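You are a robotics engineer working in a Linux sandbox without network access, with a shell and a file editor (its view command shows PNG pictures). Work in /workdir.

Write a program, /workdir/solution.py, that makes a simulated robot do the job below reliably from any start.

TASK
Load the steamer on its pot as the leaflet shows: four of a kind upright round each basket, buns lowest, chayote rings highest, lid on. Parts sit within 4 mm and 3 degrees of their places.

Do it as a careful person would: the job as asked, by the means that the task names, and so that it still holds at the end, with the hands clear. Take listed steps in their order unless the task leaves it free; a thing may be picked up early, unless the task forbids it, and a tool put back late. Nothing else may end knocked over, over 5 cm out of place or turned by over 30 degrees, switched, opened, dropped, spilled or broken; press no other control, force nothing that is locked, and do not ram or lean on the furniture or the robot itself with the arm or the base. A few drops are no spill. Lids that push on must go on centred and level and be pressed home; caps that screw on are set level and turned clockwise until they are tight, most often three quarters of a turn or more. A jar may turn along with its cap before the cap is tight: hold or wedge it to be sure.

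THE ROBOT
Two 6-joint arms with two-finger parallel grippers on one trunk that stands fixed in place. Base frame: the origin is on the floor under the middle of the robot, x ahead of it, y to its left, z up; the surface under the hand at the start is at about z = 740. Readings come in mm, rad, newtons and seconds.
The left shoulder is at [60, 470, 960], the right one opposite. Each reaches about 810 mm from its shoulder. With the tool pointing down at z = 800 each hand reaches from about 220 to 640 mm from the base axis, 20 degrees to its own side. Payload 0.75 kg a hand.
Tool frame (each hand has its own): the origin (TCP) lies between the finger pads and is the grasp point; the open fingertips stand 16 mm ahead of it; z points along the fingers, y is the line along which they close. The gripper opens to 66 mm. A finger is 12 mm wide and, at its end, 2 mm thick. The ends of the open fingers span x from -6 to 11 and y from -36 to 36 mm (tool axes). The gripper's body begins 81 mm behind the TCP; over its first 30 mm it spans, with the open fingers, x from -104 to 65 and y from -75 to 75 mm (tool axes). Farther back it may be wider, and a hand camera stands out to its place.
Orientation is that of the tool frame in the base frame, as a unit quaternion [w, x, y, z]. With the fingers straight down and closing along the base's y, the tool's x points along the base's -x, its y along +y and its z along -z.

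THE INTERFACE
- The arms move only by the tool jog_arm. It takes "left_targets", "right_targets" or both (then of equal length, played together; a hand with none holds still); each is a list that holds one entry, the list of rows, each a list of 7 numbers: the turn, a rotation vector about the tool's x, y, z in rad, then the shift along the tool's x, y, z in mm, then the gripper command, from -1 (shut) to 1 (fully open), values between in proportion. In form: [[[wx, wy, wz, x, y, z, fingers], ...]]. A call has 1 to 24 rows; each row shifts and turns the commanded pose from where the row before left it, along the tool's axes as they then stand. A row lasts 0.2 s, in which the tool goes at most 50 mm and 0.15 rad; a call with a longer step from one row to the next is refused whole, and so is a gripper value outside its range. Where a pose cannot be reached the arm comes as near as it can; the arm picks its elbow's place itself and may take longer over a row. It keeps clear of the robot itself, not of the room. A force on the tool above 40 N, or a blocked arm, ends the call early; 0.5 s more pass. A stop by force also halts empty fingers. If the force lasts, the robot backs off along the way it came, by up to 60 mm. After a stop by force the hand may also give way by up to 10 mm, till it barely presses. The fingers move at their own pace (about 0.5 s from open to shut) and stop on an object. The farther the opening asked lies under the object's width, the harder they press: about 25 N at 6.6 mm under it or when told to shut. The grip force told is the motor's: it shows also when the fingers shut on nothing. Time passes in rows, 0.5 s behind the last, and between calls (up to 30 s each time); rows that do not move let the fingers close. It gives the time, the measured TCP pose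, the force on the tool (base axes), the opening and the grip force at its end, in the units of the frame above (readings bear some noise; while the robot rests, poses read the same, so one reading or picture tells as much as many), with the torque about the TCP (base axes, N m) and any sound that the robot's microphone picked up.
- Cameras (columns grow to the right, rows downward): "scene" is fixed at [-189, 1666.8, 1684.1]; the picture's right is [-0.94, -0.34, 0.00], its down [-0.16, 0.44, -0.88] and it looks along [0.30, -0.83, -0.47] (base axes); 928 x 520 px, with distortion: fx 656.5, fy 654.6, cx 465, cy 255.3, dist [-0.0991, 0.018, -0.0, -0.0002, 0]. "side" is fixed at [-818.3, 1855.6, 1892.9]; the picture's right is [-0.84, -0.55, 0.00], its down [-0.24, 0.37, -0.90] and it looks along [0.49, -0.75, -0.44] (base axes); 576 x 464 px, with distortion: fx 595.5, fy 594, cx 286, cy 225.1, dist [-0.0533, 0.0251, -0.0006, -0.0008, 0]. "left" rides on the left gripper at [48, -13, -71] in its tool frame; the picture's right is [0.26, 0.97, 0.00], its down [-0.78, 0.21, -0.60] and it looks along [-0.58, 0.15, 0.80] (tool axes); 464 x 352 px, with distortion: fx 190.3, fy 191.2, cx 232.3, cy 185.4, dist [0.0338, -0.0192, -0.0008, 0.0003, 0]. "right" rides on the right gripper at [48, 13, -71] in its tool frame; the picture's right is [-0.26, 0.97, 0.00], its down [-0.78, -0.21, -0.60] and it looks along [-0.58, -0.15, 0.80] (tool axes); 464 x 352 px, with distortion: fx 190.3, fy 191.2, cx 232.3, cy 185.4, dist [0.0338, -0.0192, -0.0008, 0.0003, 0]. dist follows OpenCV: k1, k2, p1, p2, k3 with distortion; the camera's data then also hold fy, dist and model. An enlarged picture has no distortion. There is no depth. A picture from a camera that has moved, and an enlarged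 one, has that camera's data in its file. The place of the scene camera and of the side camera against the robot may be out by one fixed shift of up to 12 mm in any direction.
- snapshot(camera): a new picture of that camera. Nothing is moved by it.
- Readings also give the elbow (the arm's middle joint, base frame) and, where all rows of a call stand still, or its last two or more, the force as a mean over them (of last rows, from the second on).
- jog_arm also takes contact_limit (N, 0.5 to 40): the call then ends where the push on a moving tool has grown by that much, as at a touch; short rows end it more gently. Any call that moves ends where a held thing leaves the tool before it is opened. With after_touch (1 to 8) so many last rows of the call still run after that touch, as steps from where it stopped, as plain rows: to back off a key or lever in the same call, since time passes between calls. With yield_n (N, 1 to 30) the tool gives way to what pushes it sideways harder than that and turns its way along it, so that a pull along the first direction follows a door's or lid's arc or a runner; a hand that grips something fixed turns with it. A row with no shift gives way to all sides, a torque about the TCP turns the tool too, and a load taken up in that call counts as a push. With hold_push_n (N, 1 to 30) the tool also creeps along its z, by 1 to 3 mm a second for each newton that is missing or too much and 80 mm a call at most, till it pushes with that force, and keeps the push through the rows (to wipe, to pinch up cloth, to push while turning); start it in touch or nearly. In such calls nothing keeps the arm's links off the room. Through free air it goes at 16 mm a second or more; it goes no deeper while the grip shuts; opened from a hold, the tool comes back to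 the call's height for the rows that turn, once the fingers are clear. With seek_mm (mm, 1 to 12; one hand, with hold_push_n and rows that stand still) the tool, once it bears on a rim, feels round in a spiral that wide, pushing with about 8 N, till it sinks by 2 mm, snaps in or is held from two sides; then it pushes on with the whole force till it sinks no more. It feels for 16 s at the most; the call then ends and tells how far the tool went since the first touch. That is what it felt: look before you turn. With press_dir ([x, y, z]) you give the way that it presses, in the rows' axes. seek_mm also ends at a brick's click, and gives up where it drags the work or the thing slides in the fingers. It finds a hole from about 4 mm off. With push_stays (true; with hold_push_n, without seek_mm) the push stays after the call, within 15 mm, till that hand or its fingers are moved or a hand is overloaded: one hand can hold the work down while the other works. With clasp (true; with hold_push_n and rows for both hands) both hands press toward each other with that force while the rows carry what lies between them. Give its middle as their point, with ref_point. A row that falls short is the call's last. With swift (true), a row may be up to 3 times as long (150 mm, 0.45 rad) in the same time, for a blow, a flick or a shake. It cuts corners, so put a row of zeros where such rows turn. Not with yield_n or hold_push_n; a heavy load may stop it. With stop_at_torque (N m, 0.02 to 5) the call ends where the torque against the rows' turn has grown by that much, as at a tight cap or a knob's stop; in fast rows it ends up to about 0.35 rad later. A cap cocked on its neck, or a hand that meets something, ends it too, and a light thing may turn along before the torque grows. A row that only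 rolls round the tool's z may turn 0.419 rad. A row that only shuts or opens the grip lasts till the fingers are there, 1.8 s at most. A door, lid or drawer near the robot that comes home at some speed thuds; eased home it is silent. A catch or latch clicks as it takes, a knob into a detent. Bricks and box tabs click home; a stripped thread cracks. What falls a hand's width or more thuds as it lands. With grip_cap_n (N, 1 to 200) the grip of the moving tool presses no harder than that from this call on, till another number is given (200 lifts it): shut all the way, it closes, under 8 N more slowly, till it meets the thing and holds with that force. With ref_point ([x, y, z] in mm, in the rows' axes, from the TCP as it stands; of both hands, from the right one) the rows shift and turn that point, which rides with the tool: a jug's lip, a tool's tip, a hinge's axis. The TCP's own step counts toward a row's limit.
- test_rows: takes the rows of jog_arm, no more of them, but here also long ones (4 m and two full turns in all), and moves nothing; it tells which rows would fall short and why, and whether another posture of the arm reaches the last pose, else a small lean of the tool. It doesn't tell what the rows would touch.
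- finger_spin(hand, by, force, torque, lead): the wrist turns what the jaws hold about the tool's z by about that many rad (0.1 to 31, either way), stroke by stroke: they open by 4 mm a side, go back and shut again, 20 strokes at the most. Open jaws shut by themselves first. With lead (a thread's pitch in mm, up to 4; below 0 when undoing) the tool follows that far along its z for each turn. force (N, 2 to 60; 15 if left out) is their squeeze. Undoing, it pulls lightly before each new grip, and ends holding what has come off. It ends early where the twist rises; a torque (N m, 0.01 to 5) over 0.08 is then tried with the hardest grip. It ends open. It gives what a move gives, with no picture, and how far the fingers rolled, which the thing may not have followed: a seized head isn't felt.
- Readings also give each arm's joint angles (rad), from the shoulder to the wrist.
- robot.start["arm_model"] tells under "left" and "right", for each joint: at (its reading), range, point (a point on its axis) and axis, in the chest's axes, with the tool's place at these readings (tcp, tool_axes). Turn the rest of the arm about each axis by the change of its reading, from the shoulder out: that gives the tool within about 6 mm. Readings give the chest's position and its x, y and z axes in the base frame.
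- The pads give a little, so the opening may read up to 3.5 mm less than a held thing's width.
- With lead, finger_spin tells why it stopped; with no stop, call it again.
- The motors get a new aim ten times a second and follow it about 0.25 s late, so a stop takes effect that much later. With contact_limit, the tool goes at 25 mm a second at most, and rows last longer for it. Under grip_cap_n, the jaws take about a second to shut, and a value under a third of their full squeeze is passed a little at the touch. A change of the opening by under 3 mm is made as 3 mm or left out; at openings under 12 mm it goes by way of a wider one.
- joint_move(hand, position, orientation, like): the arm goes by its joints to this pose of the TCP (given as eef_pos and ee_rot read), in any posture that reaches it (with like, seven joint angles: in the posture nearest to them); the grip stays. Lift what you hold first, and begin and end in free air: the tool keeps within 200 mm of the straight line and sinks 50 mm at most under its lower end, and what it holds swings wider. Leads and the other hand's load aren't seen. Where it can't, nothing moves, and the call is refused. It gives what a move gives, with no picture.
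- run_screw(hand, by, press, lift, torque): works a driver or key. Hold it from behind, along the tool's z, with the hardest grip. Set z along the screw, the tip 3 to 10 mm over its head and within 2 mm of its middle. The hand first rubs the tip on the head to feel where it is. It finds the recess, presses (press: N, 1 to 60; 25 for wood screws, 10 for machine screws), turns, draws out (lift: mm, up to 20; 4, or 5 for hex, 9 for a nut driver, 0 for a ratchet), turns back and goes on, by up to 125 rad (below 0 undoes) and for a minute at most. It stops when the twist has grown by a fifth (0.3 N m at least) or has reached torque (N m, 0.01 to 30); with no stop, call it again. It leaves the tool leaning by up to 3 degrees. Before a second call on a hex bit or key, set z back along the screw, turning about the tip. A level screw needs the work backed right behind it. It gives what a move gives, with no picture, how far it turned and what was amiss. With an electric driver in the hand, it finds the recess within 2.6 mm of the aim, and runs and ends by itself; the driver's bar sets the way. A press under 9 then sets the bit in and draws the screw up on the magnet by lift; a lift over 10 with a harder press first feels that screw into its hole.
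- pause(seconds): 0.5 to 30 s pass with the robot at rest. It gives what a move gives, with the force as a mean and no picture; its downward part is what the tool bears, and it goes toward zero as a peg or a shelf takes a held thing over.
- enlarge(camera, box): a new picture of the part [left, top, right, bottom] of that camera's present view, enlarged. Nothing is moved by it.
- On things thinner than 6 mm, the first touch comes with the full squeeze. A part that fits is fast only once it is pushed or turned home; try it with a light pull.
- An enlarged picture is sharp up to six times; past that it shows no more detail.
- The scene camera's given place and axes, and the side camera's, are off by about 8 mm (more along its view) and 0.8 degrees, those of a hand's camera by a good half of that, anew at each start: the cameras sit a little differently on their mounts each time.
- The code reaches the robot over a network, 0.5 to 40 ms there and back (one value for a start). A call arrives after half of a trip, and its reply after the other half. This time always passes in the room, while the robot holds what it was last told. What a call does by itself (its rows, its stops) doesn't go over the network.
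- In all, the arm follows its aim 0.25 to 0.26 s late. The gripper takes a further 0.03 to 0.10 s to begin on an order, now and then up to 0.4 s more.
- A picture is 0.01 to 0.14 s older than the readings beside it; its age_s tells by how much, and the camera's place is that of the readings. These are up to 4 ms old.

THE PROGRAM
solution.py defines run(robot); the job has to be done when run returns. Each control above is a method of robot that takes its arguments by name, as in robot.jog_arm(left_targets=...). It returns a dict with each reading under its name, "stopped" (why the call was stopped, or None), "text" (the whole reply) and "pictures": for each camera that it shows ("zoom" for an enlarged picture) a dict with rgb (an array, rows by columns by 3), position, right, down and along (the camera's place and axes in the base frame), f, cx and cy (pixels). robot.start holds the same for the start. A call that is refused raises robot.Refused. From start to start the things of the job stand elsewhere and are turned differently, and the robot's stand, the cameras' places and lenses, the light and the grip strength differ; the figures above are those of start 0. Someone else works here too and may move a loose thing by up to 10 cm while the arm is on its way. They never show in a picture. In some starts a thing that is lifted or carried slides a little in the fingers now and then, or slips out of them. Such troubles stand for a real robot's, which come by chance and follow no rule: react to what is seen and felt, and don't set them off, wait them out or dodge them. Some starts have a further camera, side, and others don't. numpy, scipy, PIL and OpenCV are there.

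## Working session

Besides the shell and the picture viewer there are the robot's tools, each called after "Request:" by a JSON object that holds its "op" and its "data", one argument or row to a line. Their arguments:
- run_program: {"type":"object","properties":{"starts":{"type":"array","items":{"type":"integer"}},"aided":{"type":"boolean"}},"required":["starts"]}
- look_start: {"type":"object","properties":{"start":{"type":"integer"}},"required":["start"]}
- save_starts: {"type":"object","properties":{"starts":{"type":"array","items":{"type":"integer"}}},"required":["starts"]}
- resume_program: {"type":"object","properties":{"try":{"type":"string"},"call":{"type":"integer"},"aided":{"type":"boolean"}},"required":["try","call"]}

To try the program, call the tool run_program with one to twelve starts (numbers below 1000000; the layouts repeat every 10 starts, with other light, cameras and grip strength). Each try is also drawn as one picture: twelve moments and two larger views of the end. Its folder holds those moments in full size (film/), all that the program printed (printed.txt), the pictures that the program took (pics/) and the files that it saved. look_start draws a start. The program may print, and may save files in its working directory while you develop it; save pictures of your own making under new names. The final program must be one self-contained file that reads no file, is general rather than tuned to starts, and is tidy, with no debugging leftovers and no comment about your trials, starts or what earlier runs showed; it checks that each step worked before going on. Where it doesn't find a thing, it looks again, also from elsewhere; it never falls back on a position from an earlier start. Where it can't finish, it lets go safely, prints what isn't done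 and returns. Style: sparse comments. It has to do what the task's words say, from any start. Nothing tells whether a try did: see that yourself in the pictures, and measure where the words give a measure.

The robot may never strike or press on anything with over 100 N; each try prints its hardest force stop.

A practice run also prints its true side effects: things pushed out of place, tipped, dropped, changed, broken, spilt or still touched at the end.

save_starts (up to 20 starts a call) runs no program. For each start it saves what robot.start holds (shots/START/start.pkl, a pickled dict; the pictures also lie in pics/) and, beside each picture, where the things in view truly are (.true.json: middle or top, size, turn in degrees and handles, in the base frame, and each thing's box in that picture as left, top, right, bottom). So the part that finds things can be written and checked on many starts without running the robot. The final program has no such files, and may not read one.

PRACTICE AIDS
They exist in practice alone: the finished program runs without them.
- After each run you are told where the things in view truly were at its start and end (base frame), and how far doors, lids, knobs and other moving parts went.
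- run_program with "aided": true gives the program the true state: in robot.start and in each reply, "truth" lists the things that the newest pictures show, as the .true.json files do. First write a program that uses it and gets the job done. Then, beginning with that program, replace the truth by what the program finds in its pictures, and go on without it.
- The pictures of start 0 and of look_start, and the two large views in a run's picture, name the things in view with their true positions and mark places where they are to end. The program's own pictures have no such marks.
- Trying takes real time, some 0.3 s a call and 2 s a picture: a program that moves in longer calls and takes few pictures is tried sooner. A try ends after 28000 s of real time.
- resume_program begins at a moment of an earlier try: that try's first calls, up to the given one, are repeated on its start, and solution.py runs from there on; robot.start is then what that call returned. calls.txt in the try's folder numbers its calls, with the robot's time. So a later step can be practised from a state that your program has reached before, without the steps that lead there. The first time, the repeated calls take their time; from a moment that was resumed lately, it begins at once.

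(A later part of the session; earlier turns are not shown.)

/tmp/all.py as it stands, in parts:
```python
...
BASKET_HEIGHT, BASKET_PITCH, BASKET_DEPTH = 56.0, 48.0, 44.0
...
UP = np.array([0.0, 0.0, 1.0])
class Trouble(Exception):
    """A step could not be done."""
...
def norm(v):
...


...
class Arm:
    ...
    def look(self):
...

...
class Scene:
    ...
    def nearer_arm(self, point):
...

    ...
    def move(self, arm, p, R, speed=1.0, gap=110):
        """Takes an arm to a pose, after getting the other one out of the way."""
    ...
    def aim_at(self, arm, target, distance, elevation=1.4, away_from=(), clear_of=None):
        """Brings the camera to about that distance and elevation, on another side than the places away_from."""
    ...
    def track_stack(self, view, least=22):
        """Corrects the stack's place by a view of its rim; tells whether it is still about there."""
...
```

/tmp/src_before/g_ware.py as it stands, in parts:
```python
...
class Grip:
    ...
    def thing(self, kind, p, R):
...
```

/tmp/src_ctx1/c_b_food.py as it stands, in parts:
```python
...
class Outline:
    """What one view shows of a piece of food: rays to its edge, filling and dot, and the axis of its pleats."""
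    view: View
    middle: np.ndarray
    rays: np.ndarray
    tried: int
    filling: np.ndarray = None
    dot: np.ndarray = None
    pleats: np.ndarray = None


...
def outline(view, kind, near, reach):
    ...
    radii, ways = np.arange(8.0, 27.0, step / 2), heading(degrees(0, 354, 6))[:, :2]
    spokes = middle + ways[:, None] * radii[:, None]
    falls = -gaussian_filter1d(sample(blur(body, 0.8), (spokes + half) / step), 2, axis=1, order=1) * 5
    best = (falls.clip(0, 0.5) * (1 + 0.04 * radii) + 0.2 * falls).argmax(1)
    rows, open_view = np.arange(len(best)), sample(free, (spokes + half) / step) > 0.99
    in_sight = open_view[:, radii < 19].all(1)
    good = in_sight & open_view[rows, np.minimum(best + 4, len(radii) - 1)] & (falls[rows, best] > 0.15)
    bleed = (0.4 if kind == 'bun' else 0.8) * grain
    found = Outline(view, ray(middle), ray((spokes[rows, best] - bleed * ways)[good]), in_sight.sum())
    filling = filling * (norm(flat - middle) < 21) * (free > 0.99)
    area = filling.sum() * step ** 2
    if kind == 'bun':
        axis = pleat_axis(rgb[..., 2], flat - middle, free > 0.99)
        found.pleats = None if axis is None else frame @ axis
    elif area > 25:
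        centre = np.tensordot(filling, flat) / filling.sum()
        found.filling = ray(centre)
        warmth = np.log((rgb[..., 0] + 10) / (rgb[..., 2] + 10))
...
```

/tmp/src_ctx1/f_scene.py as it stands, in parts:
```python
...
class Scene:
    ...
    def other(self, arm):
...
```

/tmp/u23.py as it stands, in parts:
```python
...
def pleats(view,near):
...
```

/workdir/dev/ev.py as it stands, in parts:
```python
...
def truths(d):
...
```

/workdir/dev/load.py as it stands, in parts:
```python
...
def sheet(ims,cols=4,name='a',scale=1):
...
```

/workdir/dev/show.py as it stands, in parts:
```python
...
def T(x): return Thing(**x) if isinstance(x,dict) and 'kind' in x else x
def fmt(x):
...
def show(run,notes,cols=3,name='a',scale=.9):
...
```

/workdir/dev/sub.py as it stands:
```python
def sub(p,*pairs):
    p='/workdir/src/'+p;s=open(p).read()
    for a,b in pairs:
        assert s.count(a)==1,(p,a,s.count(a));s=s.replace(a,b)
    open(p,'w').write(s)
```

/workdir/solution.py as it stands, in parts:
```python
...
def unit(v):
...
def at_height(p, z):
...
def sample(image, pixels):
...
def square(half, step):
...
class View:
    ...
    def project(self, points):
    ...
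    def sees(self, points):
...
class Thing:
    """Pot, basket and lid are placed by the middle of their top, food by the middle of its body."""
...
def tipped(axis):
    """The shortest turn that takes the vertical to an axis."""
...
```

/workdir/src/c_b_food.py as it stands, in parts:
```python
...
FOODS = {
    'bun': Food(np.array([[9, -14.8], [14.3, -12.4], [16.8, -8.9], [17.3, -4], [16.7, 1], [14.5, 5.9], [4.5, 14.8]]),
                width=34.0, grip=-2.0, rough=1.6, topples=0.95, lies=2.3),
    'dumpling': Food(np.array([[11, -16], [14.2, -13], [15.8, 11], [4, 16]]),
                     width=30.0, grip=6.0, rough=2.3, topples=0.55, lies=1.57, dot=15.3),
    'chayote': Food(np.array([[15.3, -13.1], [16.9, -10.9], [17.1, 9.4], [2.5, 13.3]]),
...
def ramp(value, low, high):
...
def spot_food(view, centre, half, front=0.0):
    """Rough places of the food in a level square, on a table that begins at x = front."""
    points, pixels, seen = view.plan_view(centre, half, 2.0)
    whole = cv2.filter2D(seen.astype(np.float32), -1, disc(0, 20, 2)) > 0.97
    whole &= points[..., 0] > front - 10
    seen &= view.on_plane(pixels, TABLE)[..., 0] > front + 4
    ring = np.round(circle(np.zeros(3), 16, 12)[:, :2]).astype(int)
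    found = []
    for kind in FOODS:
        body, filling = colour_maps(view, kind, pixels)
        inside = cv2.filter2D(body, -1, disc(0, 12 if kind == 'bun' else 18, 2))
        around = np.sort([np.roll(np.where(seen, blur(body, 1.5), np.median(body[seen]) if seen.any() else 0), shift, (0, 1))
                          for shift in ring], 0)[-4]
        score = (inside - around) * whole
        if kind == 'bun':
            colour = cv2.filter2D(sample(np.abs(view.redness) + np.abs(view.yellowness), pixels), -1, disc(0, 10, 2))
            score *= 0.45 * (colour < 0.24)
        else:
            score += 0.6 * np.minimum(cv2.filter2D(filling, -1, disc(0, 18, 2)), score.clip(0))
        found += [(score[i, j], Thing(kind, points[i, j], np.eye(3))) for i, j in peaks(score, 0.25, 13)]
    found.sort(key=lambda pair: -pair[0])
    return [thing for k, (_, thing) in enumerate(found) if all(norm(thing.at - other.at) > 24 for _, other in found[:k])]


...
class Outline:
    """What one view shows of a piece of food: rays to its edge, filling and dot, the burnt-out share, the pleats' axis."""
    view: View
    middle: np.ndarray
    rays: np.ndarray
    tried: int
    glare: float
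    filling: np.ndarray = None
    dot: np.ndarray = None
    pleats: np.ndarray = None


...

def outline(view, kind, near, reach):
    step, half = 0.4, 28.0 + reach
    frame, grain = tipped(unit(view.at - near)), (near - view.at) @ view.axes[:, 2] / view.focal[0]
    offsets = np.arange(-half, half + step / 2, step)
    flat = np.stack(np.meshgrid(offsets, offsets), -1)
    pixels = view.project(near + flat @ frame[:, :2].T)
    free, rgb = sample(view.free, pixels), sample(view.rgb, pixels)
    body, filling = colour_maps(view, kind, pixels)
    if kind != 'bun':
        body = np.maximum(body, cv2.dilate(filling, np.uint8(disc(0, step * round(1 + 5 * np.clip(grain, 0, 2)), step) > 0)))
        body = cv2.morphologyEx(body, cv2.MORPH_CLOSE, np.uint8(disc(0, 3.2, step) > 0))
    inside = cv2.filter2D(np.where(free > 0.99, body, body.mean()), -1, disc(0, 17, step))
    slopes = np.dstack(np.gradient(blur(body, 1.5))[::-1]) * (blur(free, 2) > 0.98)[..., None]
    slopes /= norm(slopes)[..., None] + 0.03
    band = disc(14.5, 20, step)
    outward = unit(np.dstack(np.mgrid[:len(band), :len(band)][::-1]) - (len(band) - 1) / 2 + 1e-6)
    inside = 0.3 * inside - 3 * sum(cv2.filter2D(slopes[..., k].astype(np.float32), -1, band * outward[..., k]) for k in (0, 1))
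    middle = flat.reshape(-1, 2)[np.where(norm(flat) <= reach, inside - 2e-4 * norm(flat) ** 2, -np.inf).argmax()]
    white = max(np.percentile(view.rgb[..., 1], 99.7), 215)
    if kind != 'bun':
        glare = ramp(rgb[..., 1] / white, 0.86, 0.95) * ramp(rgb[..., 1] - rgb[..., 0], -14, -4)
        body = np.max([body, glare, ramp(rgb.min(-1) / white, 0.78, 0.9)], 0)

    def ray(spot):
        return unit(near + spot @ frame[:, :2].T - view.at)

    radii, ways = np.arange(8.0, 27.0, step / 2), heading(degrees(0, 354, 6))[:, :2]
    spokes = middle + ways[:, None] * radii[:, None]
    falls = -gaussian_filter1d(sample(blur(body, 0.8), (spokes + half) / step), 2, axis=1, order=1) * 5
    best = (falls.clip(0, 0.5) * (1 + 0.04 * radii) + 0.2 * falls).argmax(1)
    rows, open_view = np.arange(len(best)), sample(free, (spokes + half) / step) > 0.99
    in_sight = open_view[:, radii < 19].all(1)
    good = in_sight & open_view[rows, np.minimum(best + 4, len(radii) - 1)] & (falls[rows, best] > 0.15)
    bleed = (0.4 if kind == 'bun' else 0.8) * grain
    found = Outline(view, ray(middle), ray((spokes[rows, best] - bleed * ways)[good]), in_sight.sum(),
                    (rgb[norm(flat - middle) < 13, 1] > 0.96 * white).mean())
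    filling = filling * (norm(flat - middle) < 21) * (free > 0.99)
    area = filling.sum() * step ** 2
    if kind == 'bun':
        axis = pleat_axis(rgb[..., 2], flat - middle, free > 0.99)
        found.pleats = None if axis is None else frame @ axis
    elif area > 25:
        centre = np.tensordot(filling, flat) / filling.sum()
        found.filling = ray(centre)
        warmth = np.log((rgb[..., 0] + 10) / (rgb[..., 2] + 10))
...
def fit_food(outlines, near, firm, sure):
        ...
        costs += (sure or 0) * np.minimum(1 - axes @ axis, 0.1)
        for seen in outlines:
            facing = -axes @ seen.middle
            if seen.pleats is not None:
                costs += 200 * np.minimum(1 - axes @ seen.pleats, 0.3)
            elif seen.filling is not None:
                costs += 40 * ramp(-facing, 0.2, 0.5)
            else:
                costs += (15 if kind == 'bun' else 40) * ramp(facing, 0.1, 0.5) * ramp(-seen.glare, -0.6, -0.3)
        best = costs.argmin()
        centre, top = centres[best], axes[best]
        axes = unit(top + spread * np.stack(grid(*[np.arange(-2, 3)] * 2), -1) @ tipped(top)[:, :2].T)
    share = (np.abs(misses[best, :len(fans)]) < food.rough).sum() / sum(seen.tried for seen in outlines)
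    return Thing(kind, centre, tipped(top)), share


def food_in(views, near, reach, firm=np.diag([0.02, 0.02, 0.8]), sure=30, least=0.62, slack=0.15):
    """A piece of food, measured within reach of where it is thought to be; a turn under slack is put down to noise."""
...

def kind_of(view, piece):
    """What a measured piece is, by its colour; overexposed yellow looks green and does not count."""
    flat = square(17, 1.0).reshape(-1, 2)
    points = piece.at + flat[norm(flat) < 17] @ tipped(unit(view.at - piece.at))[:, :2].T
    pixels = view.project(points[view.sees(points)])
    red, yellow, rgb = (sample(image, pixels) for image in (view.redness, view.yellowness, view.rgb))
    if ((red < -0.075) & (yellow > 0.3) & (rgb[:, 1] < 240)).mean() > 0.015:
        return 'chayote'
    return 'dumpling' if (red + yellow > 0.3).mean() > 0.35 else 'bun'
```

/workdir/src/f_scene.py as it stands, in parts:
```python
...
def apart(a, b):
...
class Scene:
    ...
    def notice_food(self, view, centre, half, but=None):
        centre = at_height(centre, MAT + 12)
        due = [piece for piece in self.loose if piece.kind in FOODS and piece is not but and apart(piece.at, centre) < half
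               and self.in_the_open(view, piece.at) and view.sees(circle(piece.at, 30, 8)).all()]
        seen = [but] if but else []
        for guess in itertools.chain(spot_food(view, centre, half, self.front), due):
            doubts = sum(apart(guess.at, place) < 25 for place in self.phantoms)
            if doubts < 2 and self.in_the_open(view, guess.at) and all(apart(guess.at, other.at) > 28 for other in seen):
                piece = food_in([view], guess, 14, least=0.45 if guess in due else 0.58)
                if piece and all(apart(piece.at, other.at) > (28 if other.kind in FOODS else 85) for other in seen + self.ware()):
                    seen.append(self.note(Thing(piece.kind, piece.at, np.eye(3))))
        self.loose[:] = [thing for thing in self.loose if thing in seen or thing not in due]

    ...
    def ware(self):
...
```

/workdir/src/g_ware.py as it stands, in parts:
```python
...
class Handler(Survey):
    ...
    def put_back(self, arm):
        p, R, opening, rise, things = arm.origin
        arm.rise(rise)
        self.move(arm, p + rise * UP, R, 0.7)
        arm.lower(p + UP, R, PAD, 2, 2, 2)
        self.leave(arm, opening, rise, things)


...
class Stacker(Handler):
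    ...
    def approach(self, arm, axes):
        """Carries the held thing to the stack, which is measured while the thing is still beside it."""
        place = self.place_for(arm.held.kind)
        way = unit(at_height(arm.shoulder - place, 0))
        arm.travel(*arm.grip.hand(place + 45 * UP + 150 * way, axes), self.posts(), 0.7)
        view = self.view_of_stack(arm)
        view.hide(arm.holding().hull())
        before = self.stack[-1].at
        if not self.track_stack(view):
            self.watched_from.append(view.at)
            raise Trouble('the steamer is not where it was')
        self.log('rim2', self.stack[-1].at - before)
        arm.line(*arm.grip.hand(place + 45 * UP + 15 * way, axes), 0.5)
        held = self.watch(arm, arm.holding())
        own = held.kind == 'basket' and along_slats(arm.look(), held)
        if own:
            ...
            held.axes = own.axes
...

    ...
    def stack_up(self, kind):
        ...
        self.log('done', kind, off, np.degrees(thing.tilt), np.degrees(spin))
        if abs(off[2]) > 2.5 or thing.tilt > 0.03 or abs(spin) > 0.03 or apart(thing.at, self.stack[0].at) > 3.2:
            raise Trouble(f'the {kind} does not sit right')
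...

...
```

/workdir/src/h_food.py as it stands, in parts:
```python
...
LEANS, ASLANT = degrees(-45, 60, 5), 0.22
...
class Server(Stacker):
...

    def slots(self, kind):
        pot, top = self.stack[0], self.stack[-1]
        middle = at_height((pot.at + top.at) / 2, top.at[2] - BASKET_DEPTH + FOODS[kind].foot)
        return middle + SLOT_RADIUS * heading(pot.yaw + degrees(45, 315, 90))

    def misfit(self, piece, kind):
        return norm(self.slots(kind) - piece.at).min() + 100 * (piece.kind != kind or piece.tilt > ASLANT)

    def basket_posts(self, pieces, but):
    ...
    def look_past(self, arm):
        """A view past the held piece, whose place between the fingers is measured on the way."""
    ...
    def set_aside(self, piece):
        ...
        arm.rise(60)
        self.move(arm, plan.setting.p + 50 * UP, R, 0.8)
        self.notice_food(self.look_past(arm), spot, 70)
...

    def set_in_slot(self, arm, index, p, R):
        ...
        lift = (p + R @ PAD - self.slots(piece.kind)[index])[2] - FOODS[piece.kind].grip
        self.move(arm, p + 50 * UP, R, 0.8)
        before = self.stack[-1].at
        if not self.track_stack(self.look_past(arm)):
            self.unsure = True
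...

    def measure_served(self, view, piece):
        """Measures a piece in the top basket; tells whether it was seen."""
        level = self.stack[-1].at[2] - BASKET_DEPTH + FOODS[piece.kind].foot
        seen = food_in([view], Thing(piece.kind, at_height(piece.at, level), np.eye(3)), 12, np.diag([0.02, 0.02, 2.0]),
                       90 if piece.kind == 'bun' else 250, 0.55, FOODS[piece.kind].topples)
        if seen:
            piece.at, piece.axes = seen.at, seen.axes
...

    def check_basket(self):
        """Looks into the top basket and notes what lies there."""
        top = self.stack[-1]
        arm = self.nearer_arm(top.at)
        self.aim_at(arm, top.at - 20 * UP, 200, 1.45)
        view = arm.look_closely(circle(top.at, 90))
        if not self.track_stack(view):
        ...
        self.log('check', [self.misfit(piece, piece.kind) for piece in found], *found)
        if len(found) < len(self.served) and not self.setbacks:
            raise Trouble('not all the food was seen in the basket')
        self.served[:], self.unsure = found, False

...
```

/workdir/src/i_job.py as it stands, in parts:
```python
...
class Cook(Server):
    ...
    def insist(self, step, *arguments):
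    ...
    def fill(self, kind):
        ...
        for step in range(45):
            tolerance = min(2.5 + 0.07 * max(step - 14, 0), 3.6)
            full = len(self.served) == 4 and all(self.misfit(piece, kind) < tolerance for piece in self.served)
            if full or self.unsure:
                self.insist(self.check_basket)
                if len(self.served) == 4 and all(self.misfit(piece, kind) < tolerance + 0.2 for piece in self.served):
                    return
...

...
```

```bash
cd /workdir; cat > /tmp/e1.py <<'E'
exec(open('dev/sub.py').read())
sub('c_b_food.py',
("""            else:
                costs += (15 if kind == 'bun' else 40) * ramp(facing, 0.1, 0.5) * ramp(-seen.glare, -0.6, -0.3)
""","""            elif seen.glare < (0.9 if kind == 'bun' else 0.45):
                costs += (15 if kind == 'bun' else 40) * ramp(facing, 0.1, 0.5)
"""))
sub('h_food.py',
("0.55, FOODS[piece.kind].topples)","0.55, 0.75)"),
("if not self.track_stack(self.look_past(arm)):","if not self.track_stack(self.look_past(arm), 11):"),
("""        self.track_stack(view)
        self.unsure = not self.measure_served(view, piece)
""","""        self.track_stack(view, 16)
        self.unsure = not self.measure_served(view, piece) or piece.tilt > ASLANT
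"""),
("self.move(arm, plan.setting.p + 50 * UP, R, 0.8)","self.move(arm, plan.setting.p + 50 * UP, R, 0.65)"),
("self.move(arm, p + 50 * UP, R, 0.8)","self.move(arm, p + 50 * UP, R, 0.65)"),
("""        \"\"\"Looks into the top basket and notes what lies there.\"\"\"
        top = self.stack[-1]
        arm = self.nearer_arm(top.at)
        self.aim_at(arm, top.at - 20 * UP, 200, 1.45)
""","""        \"\"\"Looks into the top basket and notes what lies there; a piece that has fallen or gone calls for a second look.\"\"\"
        top, standing = self.stack[-1], sum(piece.tilt < ASLANT for piece in self.served)
        arm = self.nearer_arm(top.at)
        self.aim_at(arm, top.at - 20 * UP, 200 + 50 * (self.setbacks % 2), 1.45)
"""),
("""        if len(found) < len(self.served) and not self.setbacks:
            raise Trouble('not all the food was seen in the basket')
""","""        if sum(piece.tilt < ASLANT for piece in found) < standing and not self.setbacks:
            raise Trouble('not all the food was seen upright in the basket')
"""))
sub('g_ware.py',("self.move(arm, p + rise * UP, R, 0.7)","self.move(arm, p + rise * UP, R, 0.6)"))
sub('i_job.py',
("""                self.insist(self.check_basket)
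""","""                setbacks, self.setbacks = self.setbacks, 0
                self.insist(self.check_basket)
                self.setbacks = setbacks
"""))
E
python3 /tmp/e1.py; for s in 101 102 103 104 105 106 108 109; do echo "$s: $(grep -E '^T|slipped' runs/021_start$s/printed.txt | cut -c1-60 | tr '\n' ';')"; done
```

```text
101: T 181 a bun is not where it was;T 321 a dumpling is not where it was;T 324 a dumpling has been moved;The steamer is loaded.;
102: T 150 a bun is not where it was;T 158 a bun has been moved;T 393 a dumpling is not where it was;The steamer is loaded.;
103: T 223 a bun is not where it was;T 238 the right arm was stopped in row 5 (right hand): the h;A bun has slipped out of the right hand.;T 252 a bun has been moved;T 541 the basket does not sit right;The steamer is loaded.;
104: T 373 the left arm was stopped in row 9 (left hand): the hel;A dumpling has slipped out of the left hand.;T 403 a chayote was taken for something else;The steamer is loaded.;
105: T 208 a bun is not where it was;T 212 a bun has been moved;The steamer is loaded.;
106: T 186 a bun is not where it was;The steamer is loaded.;
108: T 174 a bun is not where it was;T 178 a bun has been moved;The steamer is loaded.;
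109: T 180 a bun is not where it was;T 464 the right arm was stopped in row 8 (right hand): the h;A chayote has slipped out of the right hand.;T 471 a chayote has been moved;T 484 the hand did not get down to a chayote;T 681 the left arm was stopped in row 6 (left hand): the hel;A lid has slipped out of the left hand.;The steamer is loaded.;
```

```bash
cd /workdir; cat > /tmp/z8.py <<'E'
exec(open('/workdir/dev/ev.py').read().split("if __name__=='__main__':\n  for run")[0])
for run in sorted(sum([glob.glob('/workdir/runs/'+a) for a in sys.argv[1:]],[])):
    run=run.split('/')[-1];d=spy(run);tr=list(truths(d))
    for i,n in enumerate(d['notes']):
        if n[1]=='T' and 'not where' in n[3] and 'steamer' not in n[3]:
            p=d['notes'][i-1];th=T(p[3]) 
            if not isinstance(th,Thing): print(run,n[0],p[1]);continue
            def near(tt): 
                c=min(tt,key=lambda t:norm((np.array(t['centre'])-th.at)[:2]));return c['name'][-7:],(np.array(c['centre'])-th.at).round().tolist(),c['tilt']
            now=[tt for k,tt in tr if k<=n[0]];seen=[t for tt in now[-3:] for t in tt];early=[t for k,tt in tr if k<75 for t in tt]
            print(run[4:],n[0],p[1],fmt(th),'now',near(seen),'early',near(early))
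E
python3 /tmp/z8.py '021_*'
```

```text
start100 263 hover bun[200.9  49.2 764.4] y-3.9 t84.1 now ('ite bun', [143.0, -65.0, -9.0], 0) early ('te ring', [83.0, -147.0, -1.0], 0)
start100 273 examine bun[200.9  49.2 764.4] y-3.9 t84.1 now ('ite bun', [143.0, -65.0, -9.0], 0) early ('te ring', [83.0, -147.0, -1.0], 0)
start100 416 examine bun[280.3  -3.5 764.8] y-0.2 t0.0 now ('te ring', [4.0, -94.0, -2.0], 0) early ('te ring', [4.0, -94.0, -2.0], 0)
start101 181 examine bun[218.7  27.  762.9] y0.0 t0.0 now (' basket', [262.0, -3.0, 67.0], 0) early ('ite bun', [110.0, -138.0, 2.0], 0)
start101 321 hover dum[286.6  -5.2 754.8] y0.0 t0.0 now ('umpling', [22.0, -50.0, 1.0], 0) early ('ite bun', [42.0, -106.0, 10.0], 0)
start102 150 hover bun[ 329.9 -318.9  763.4] y0.0 t0.0 now ('umpling', [5.0, 64.0, 3.0], 0) early ('ite bun', [1.0, 2.0, 2.0], 0)
start102 393 hover dum[ 329.8 -253.6  763.5] y0.0 t0.0 now ('umpling', [5.0, -1.0, 3.0], 0) early ('umpling', [5.0, -1.0, 3.0], 0)
start103 223 examine bun[ 310.1 -301.9  763. ] y0.0 t0.0 now ('umpling', [24.0, 148.0, -8.0], 89) early ('ite bun', [71.0, -8.0, 2.0], 0)
start105 208 hover bun[325.5   5.1 754.2] y0.0 t0.0 now ('ite bun', [28.0, 72.0, 1.0], 0) early ('umpling', [7.0, -81.0, 1.0], 89)
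start106 186 examine bun[ 529.  -485.8  763.2] y0.0 t0.0 now ('ite bun', [-37.0, 85.0, 2.0], 0) early ('ite bun', [14.0, 12.0, 2.0], 0)
start107 177 examine bun[415.4 -79.  759.6] y0.0 t0.0 now ('umpling', [5.0, -2.0, 6.0], 0) early ('umpling', [5.0, -2.0, 6.0], 0)
start107 228 hover bun[ 367.4 -390.2  765.2] y0.0 t0.0 now ('ite bun', [8.0, 1.0, -12.0], 131) early ('ite bun', [8.0, 1.0, -12.0], 131)
start107 499 hover bun[258.2  -7.1 759.1] y1.8 t36.5 now ('ite bun', [11.0, 5.0, -6.0], 131) early ('ite bun', [55.0, -17.0, 6.0], 0)
start107 1397 hover dum[351.   74.2 878.3] y0.5 t19.4 now ('ite bun', [8.0, 5.0, -49.0], 0) early ('mer pot', [38.0, 29.0, -103.0], 0)
start108 174 hover bun[341.7 -52.4 752.7] y0.0 t0.0 now ('ite bun', [14.0, -80.0, 2.0], 0) early ('mer pot', [132.0, 74.0, 22.0], 0)
start109 180 examine bun[273.4 -24.8 761.5] y0.0 t0.0 now (' basket', [207.0, -9.0, 68.0], 0) early ('mer pot', [208.0, -9.0, 13.0], 0)
```

```bash
cd /workdir; python3 dev/show.py 021_start100 240 275 | cut -c1-170; python3 dev/show.py 021_start107 223 240 | cut -c1-170;  python3 dev/show.py 021_start102 388 398 | cut -c1-170; python3 - <<'E'
exec(open('/workdir/dev/show.py').read().split("if __name__")[0])
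ims=show('021_start100',lambda d:[n for n in d['notes'] if 250<n[0]<264 and n[1] in('examine','hover')][-3:],name=None)
ims+=show('021_start107',lambda d:[n for n in d['notes'] if 224<n[0]<232 and n[1] in('examine','hover')][:3],name=None)
ims+=show('021_start102',lambda d:[n for n in d['notes'] if 388<n[0]<398 and n[1] in('examine','hover')][:3],name=None)
sheet(ims,3,'a',.92)
E
```

```text
249 check []
254 examine left bun[203.4  49.6 762.2] y0.0 t0.0 None
257 examine left bun[203.4  49.6 762.2] y0.0 t0.0 None
260 examine left bun[203.4  49.6 762.2] y0.0 t0.0 bun[200.9  49.2 764.4] y-3.9 t84.1
260 aside right bun[200.9  49.2 764.4] y-3.9 t84.1 [ 385.2  -125.03  750.  ] -14.93 [-15.    25.    31.15]
263 hover right bun[200.9  49.2 764.4] y-3.9 t84.1 None
263 T 263 a bun is not where it was
266 examine left bun[200.9  49.2 764.4] y-3.9 t84.1 None
269 examine left bun[200.9  49.2 764.4] y-3.9 t84.1 None
272 examine left bun[200.9  49.2 764.4] y-3.9 t84.1 None
273 T 273 a bun is not where it was
223 left bun[413.  122.6 829.1] y0.0 t0.0 False [ 0.76  0.45 -0.01]
225 examine right bun[ 366.4 -385.3  763.8] y0.0 t0.0 bun[ 367.4 -390.2  765.2] y-0.2 t8.5
226 aside right bun[ 367.4 -390.2  765.2] y0.0 t0.0 [256.11   2.63 740.  ] 7.51 [5. 5. 0.]
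228 hover right bun[ 367.4 -390.2  765.2] y0.0 t0.0 bun[ 364.1 -389.   764.7] y-15.9 t114.0
228 T 228 a bun is not where it was
230 examine right bun[ 367.4 -390.2  765.2] y0.0 t0.0 bun[ 367.4 -391.1  756.4] y-4.4 t126.6
232 examine right bun[ 367.4 -391.1  756.4] y-4.4 t126.6 bun[ 368.3 -391.6  755.1] y-4.0 t131.3
233 aside right bun[ 368.3 -391.6  755.1] y-4.0 t131.3 [484.11 -81.37 750.  ] -9.80 [-40.   55.   36.4]
235 hover right bun[ 368.3 -391.6  755.1] y-4.0 t131.3 bun[ 367.5 -390.2  755.1] y-3.8 t134.2
238 down [-1.17  0.16 -0.53]
239 shut bun 31.50
388 left dum[473.1  75.1 878.1] y0.0 t0.0 False [-1.66  0.9   0.19]
390 examine right dum[ 331.  -250.4  762.3] y0.0 t0.0 dum[ 329.8 -253.6  763.5] y0.1 t4.0
391 aside right dum[ 329.8 -253.6  763.5] y0.0 t0.0 [331.5   -0.86 740.  ] 8.19 [0. 0. 0.]
393 hover right dum[ 329.8 -253.6  763.5] y0.0 t0.0 dum[ 333.9 -254.7  763.2] y3.8 t31.8
393 T 393 a dumpling is not where it was
395 examine right dum[ 329.8 -253.6  763.5] y0.0 t0.0 dum[ 331.3 -253.9  766. ] y-0.0 t2.1
396 aside right dum[ 331.3 -253.9  766. ] y0.0 t0.0 [331.5   -0.86 740.  ] 8.46 [0. 0. 0.]
```

View /workdir/v/a.png

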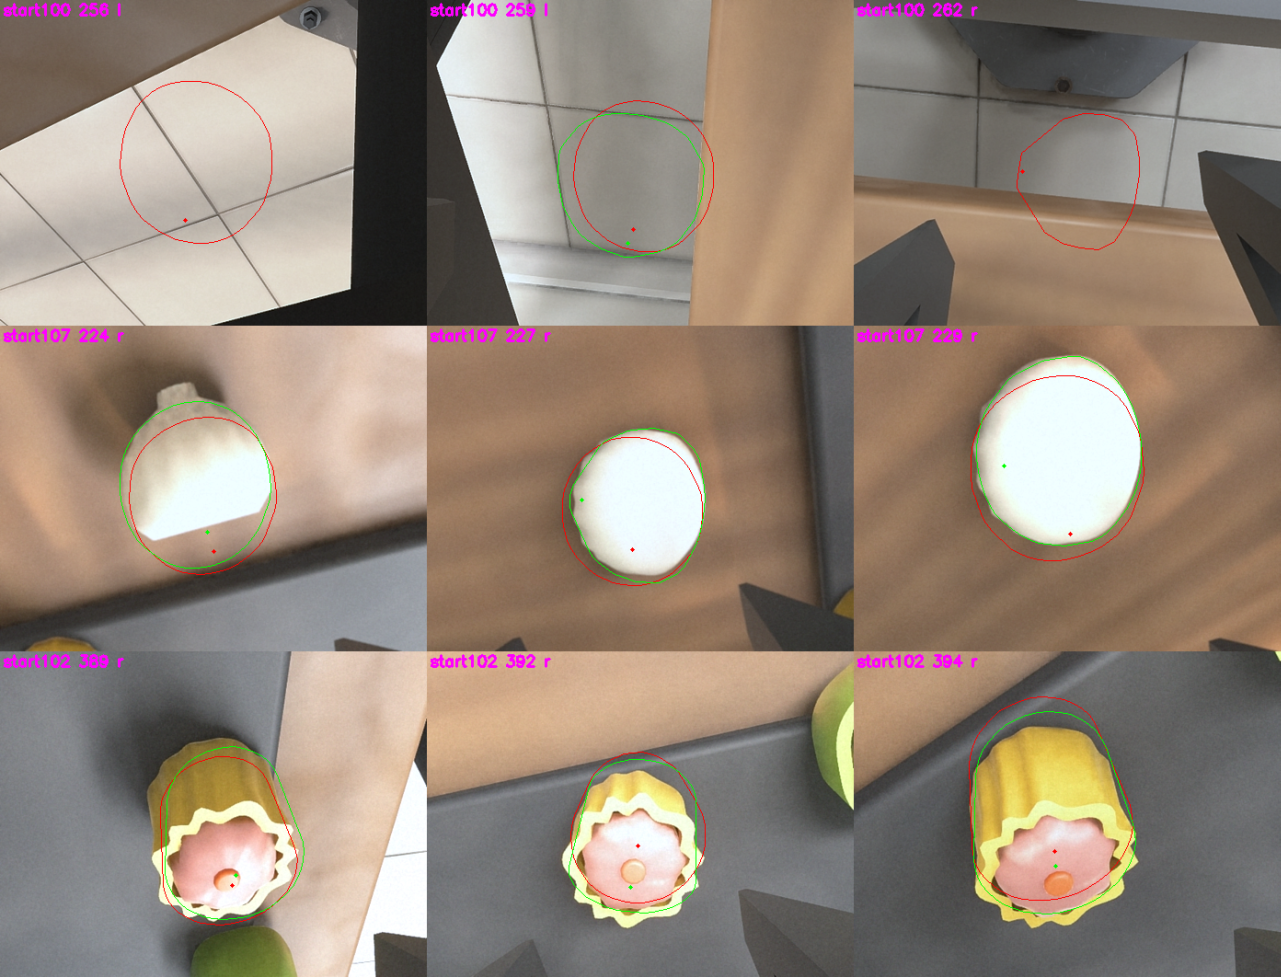

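```bash
cd /workdir; cat > /tmp/e1.py <<'E'
exec(open('dev/sub.py').read())
sub('c_b_food.py',
("            elif seen.glare < (0.9 if kind == 'bun' else 0.45):\n","            else:\n"),
("""    white = max(np.percentile(view.rgb[..., 1], 99.7), 215)
    if kind != 'bun':
""","""    if kind != 'bun':
        white = brightest(view)
"""),
(""", in_sight.sum(),
                    (rgb[norm(flat - middle) < 13, 1] > 0.96 * white).mean())
""",""", in_sight.sum())
"""),
("    glare: float\n",""),
("rays to its edge, filling and dot, the burnt-out share, the pleats' axis.","rays to its edge, filling and dot, and the axis of its pleats."),
("""def outline(view, kind, near, reach):
""","""def brightest(view):
    return max(np.percentile(view.rgb[..., 1], 99.7), 215)


def outline(view, kind, near, reach):
"""),
("""def kind_of(view, piece):
    \"\"\"What a measured piece is, by its colour; overexposed yellow looks green and does not count.\"\"\"
    flat = square(17, 1.0).reshape(-1, 2)
    points = piece.at + flat[norm(flat) < 17] @ tipped(unit(view.at - piece.at))[:, :2].T
    pixels = view.project(points[view.sees(points)])
    red, yellow, rgb = (sample(image, pixels) for image in (view.redness, view.yellowness, view.rgb))
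""","""def colours_of(view, piece, radius):
    \"\"\"Redness, yellowness and colours in a disc round a piece's middle.\"\"\"
    flat = square(radius, 1.0).reshape(-1, 2)
    pixels = view.project(piece.at + flat[norm(flat) < radius] @ tipped(unit(view.at - piece.at))[:, :2].T)
    free = sample(view.free, pixels) > 0.99
    return [sample(image, pixels)[free] for image in (view.redness, view.yellowness, view.rgb)]


def burnt_out(view, piece):
    \"\"\"Whether overexposure hides the pleats or the filling.\"\"\"
    green = colours_of(view, piece, 13)[2][:, 1]
    return (green > 0.96 * brightest(view)).sum() > (0.85 if piece.kind == 'bun' else 0.45) * len(green)


def kind_of(view, piece):
    \"\"\"What a measured piece is, by its colour; overexposed yellow looks green and does not count.\"\"\"
    red, yellow, rgb = colours_of(view, piece, 17)
"""),
("whole &= points[..., 0] > front - 10","whole &= points[..., 0] > front + 8"))
sub('h_food.py',
("""        seen = food_in([view], Thing(piece.kind, at_height(piece.at, level), np.eye(3)), 12, np.diag([0.02, 0.02, 2.0]),
                       90 if piece.kind == 'bun' else 250, 0.55, 0.75)
""","""        near, sure = Thing(piece.kind, at_height(piece.at, level), np.eye(3)), 60
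        if piece in self.served and piece.tilt < ASLANT:
            sure = (90 if piece.kind == 'bun' else 250) * (1 + 1.5 * burnt_out(view, near))
        seen = food_in([view], near, 12, np.diag([0.02, 0.02, 2.0]), sure, 0.55, 0.75)
"""))
sub('f_scene.py',
("if piece and all(apart(piece.at, other.at) > (28 if other.kind in FOODS else 85) for other in seen + self.ware()):",
 "if (piece and piece.at[0] > self.front + 8\n                        and all(apart(piece.at, other.at) > (28 if other.kind in FOODS else 85) for other in seen + self.ware())):"))
E
python3 /tmp/e1.py; cat dev/build.sh; sh dev/build.sh spy; python3 -c "import ast;ast.parse(open('solution.py').read())"; python3 dev/show.py 021_start103 515 575 | cut -c1-170
```

```text
#!/bin/bash
cd /workdir; cat src/?_*.py > solution.py; for f in "$@"; do cat dev/$f.py >> solution.py; done; python3 -m py_compile solution.py && wc -l solution.py
2352 solution.py
517 hover left bas[446.5 590.8 805.8] y-4.2 t0.3 bas[446.3 590.8 806.5] y-4.1 t0.2
519 down [-1.16  0.47 -2.07]
520 shut basket 4.20
524 rim2 [ 0.08  0.09 -0.12]
526 watch bas[543.7 123.1 997. ] y91.1 t2.7 bas[547.  124.4 995.6] y90.6 t3.9 bas[553.5 112.  905.4] y-88.7 t0.0
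527 align 1.48
529 watch bas[555.4 109.8 971.8] y91.1 t2.7 bas[555.  109.6 971.8] y91.3 t2.6 bas[553.5 112.  905.4] y-88.7 t0.0
533 watch bas[553.8 109.6 967.8] y90.9 t2.7 bas[554.4 109.8 967.9] y90.9 t2.8 bas[553.5 112.  905.4] y-88.7 t0.0
533 over [ 0.11  0.22 14.58] [ 0.29  0.32 -0.15]
535 step [ 0.44 -0.65  0.93] [2.40, -2.00, 0.20]
537 step [-0.07 -0.36  0.32] [2.60, -0.50, 0.70]
538 watch bas[554.3 110.1 957. ] y91.0 t2.7 bas[554.  110.  956.9] y91.0 t2.7 bas[553.5 112.  905.4] y-88.7 t0.0
538 in [-0.28  0.25  3.56] [ 0.18  0.27 -0.13] 2.68
541 watch bas[554.  110.  956.9] y91.0 t2.7 bas[554.  111.5 953.8] y72.7 t0.4 bas[553.5 112.  905.4] y-88.7 t0.0
541 done basket [-0.06 -0.83  0.41] 0.35 -18.42
541 T 541 the basket does not sit right
545 plan basket 5.52 5.58 1.69 grip[ 71. -10. -11.][-0.06 -0.34 -0.94]
549 hover left bas[553.6 110.7 953.1] y72.3 t0.5 bas[554.7 110.9 953.4] y72.2 t0.5
551 down [ 0.7   0.56 -1.22]
552 shut basket 4.20
555 rim2 [ 1.19 -0.49 -0.05]
557 watch bas[541.1 121.8 997.4] y91.1 t2.7 bas[541.7 123.2 997.6] y91.5 t3.6 bas[554.7 111.5 905.3] y-88.7 t0.0
558 align 0.01
560 watch bas[555.7 108.  971. ] y91.2 t2.7 bas[555.9 108.1 970.8] y91.3 t2.8 bas[554.7 111.5 905.3] y-88.7 t0.0
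564 watch bas[555.5 108.3 967.2] y90.7 t3.1 bas[555.6 108.1 967.2] y91.0 t3.0 bas[554.7 111.5 905.3] y-88.7 t0.0
564 over [ 0.25 -0.78 13.89] [ 0.52  0.13 -0.15]
565 step [ 0.68 -0.1  -0.93] [1.10, -1.10, 0.70]
568 step [-0.58 -0.43  1.  ] [1.90, -1.80, 1.70]
569 watch bas[555.7 109.2 956.3] y91.1 t3.2 bas[555.4 109.8 955.6] y91.3 t2.0 bas[554.7 111.5 905.3] y-88.7 t0.0
569 in [ 0.74 -0.14  2.3 ] [-0.59 -0.58  0.14] 2.02
572 watch bas[555.4 109.8 955.6] y91.3 t2.0 bas[555.5 110.7 953.7] y91.5 t0.0 bas[554.7 111.5 905.3] y-88.7 t0.0
572 done basket [ 0.25 -1.13  0.33] 0.04 0.42
575 examine right cha[ 525.7 -186.3  764.4] y0.0 t0.0 cha[ 525.1 -182.   764.7] y0.0 t1.0
```

```bash
cd /workdir; cat > /tmp/z9.py <<'E'
exec(open('/workdir/dev/ev.py').read().split("if __name__=='__main__':\n  for run")[0])
run,a,b,word=sys.argv[1],int(sys.argv[2]),int(sys.argv[3]),sys.argv[4]
d=spy(run);tr=dict(truths(d))
for i in range(a,b):
    name,k,r=d['log'][i]
    s=''
    if isinstance(r,dict):
        for side in('left','right'):
            if side+'_targets' in k or k.get('hand')==side: s+='%s %s w%.1f F%s %s'%(side[0],np.round(r[side+'_eef_pos']),r[side+'_gripper_width'],r[side+'_ft_force'],r.get('stopped') or '')
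    print(i,name,s,[(t['centre'],t['yaw'],t['tilt']) for t in tr.get(i,[]) if word in t['name'] and (len(sys.argv)<6 or t['centre'][2]>float(sys.argv[5]))])
E
python3 /tmp/z9.py 021_start103 530 544 basket 900
```

```text
530 jog_arm l [563. 189. 963.] w4.2 F[2.4, -0.6, 1.2]  [([554.0, 119.0, 942.0], -88.0, 2)]
531 jog_arm l [562. 190. 962.] w4.2 F[-0.3, -0.6, -0.2]  [([553.0, 120.0, 940.0], -88.0, 2)]
532 enlarge  [([553.0, 120.0, 940.0], -88.0, 2)]
533 jog_arm l [562. 190. 960.] w4.2 F[1.0, -1.5, 1.5]  [([553.0, 120.0, 939.0], -88.0, 2)]
534 jog_arm l [562. 190. 955.] w4.2 F[2.4, -2.0, 0.2]  [([552.0, 120.0, 933.0], -88.0, 3)]
535 jog_arm l [562. 190. 953.] w4.2 F[0.9, -1.0, 1.1]  [([553.0, 120.0, 931.0], -88.0, 2)]
536 jog_arm l [562. 190. 951.] w4.2 F[2.6, -0.5, 0.7]  [([552.0, 120.0, 929.0], -88.0, 2)]
537 enlarge  [([552.0, 120.0, 929.0], -88.0, 2)]
538 jog_arm l [561. 190. 950.] w22.1 F[-1.3, 1.2, 0.4]  [([553.0, 121.0, 926.0], -107.0, 0)]
539 jog_arm l [562. 191. 996.] w22.1 F[-3.0, 1.1, -2.9]  [([553.0, 121.0, 926.0], -107.0, 0)]
540 enlarge  [([553.0, 121.0, 926.0], -107.0, 0)]
541 jog_arm r [ 367. -444. 1032.] w65.9 F[2.8, 1.6, 0.4]  [([553.0, 121.0, 926.0], -107.0, 0)]
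542 joint_move l [562. 190. 998.] w22.1 F[2.8, -2.3, 0.6]  [([553.0, 121.0, 926.0], -107.0, 0)]
543 jog_arm l [ 530.  179. 1060.] w65.9 F[2.3, -0.9, -1.9]  [([553.0, 121.0, 926.0], -107.0, 0)]
```

```bash
cd /workdir; cat > /tmp/e1.py <<'E'
exec(open('dev/sub.py').read())
sub('h_food.py',
("""    def slots(self, kind):
        pot, top = self.stack[0], self.stack[-1]
        middle = at_height((pot.at + top.at) / 2, top.at[2] - BASKET_DEPTH + FOODS[kind].foot)
""","""    def slots(self, kind, share=0.5):
        \"\"\"The four places in the top basket, round a middle that lies between the pot's and the basket's.\"\"\"
        pot, top = self.stack[0], self.stack[-1]
        middle = at_height(pot.at + share * (top.at - pot.at), top.at[2] - BASKET_DEPTH + FOODS[kind].foot)
"""),
("""        return norm(self.slots(kind) - piece.at).min() + 100 * (piece.kind != kind or piece.tilt > ASLANT)
""","""        off = max(norm(self.slots(kind, share) - piece.at).min() for share in (0, 1))
        return off + 100 * (piece.kind != kind or piece.tilt > ASLANT)
"""))
sub('g_ware.py',("apart(thing.at, self.stack[0].at) > 3.2:","apart(thing.at, self.stack[0].at) > 2.8 + 0.15 * self.setbacks:"))
sub('i_job.py',("tolerance = min(2.5 + 0.07 * max(step - 14, 0), 3.6)","tolerance = min(2.6 + 0.07 * max(step - 14, 0), 3.6)"))
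E
python3 /tmp/e1.py; sh dev/build.sh spy; cat dev/spy.py
```

```text
2354 solution.py


import pickle as _pk, time as _tm
np.set_printoptions(precision=1, suppress=True, linewidth=200)
def plain(x):
    if isinstance(x, (list, tuple)): return type(x)(plain(i) for i in x)
    if isinstance(x, dict): return {k: plain(v) for k, v in x.items()}
    if isinstance(x, (Thing, Grip)): return dict(x.__dict__)
    return x
class Spy:
    def __init__(s, robot):
        s.r = robot; s.start = robot.start; s.Refused = robot.Refused; s.log = []; s.notes = []; s.truth = {}; s.t = 0
    def __getattr__(s, name):
        f = getattr(s.r, name)
        def call(**k):
            try: r = f(**k)
            except s.r.Refused as e:
                print('REFUSED', name, e); s.log.append((name, k, str(e))); raise
            keep = {a: b for a, b in r.items() if a not in ('text', 'pictures')}
            keep['pictures'] = {c: {**p, 'rgb': cv2.imencode('.png', p['rgb'])[1]} for c, p in r.get('pictures', {}).items()}
            if r.get('stopped'): keep['text'] = r['text']
            s.t = r.get('t', s.t); s.log.append((name, k, keep)); s.last = r
            return r
        return call
    def save(s):
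        s.notes = plain(s.notes)
        _pk.dump(dict(start={k: v for k, v in s.start.items() if k != 'text'}, log=s.log, notes=s.notes), open('spy.pkl', 'wb'))

def log(self, *a):
    import copy
    self.robot.notes.append((len(self.robot.log), *copy.deepcopy(a)))
    if a[0] == 'T': print(*a)
Scene.log = log
go = run

def run(robot):
    import traceback
    robot = Spy(robot)
    try: go(robot)
    except Exception as e:
        open('trace.txt', 'w').write(traceback.format_exc()); print('EXC', repr(e), [f'{f.name}:{f.lineno}' for f in traceback.extract_tb(e.__traceback__)][-4:])
    finally: robot.save()
```

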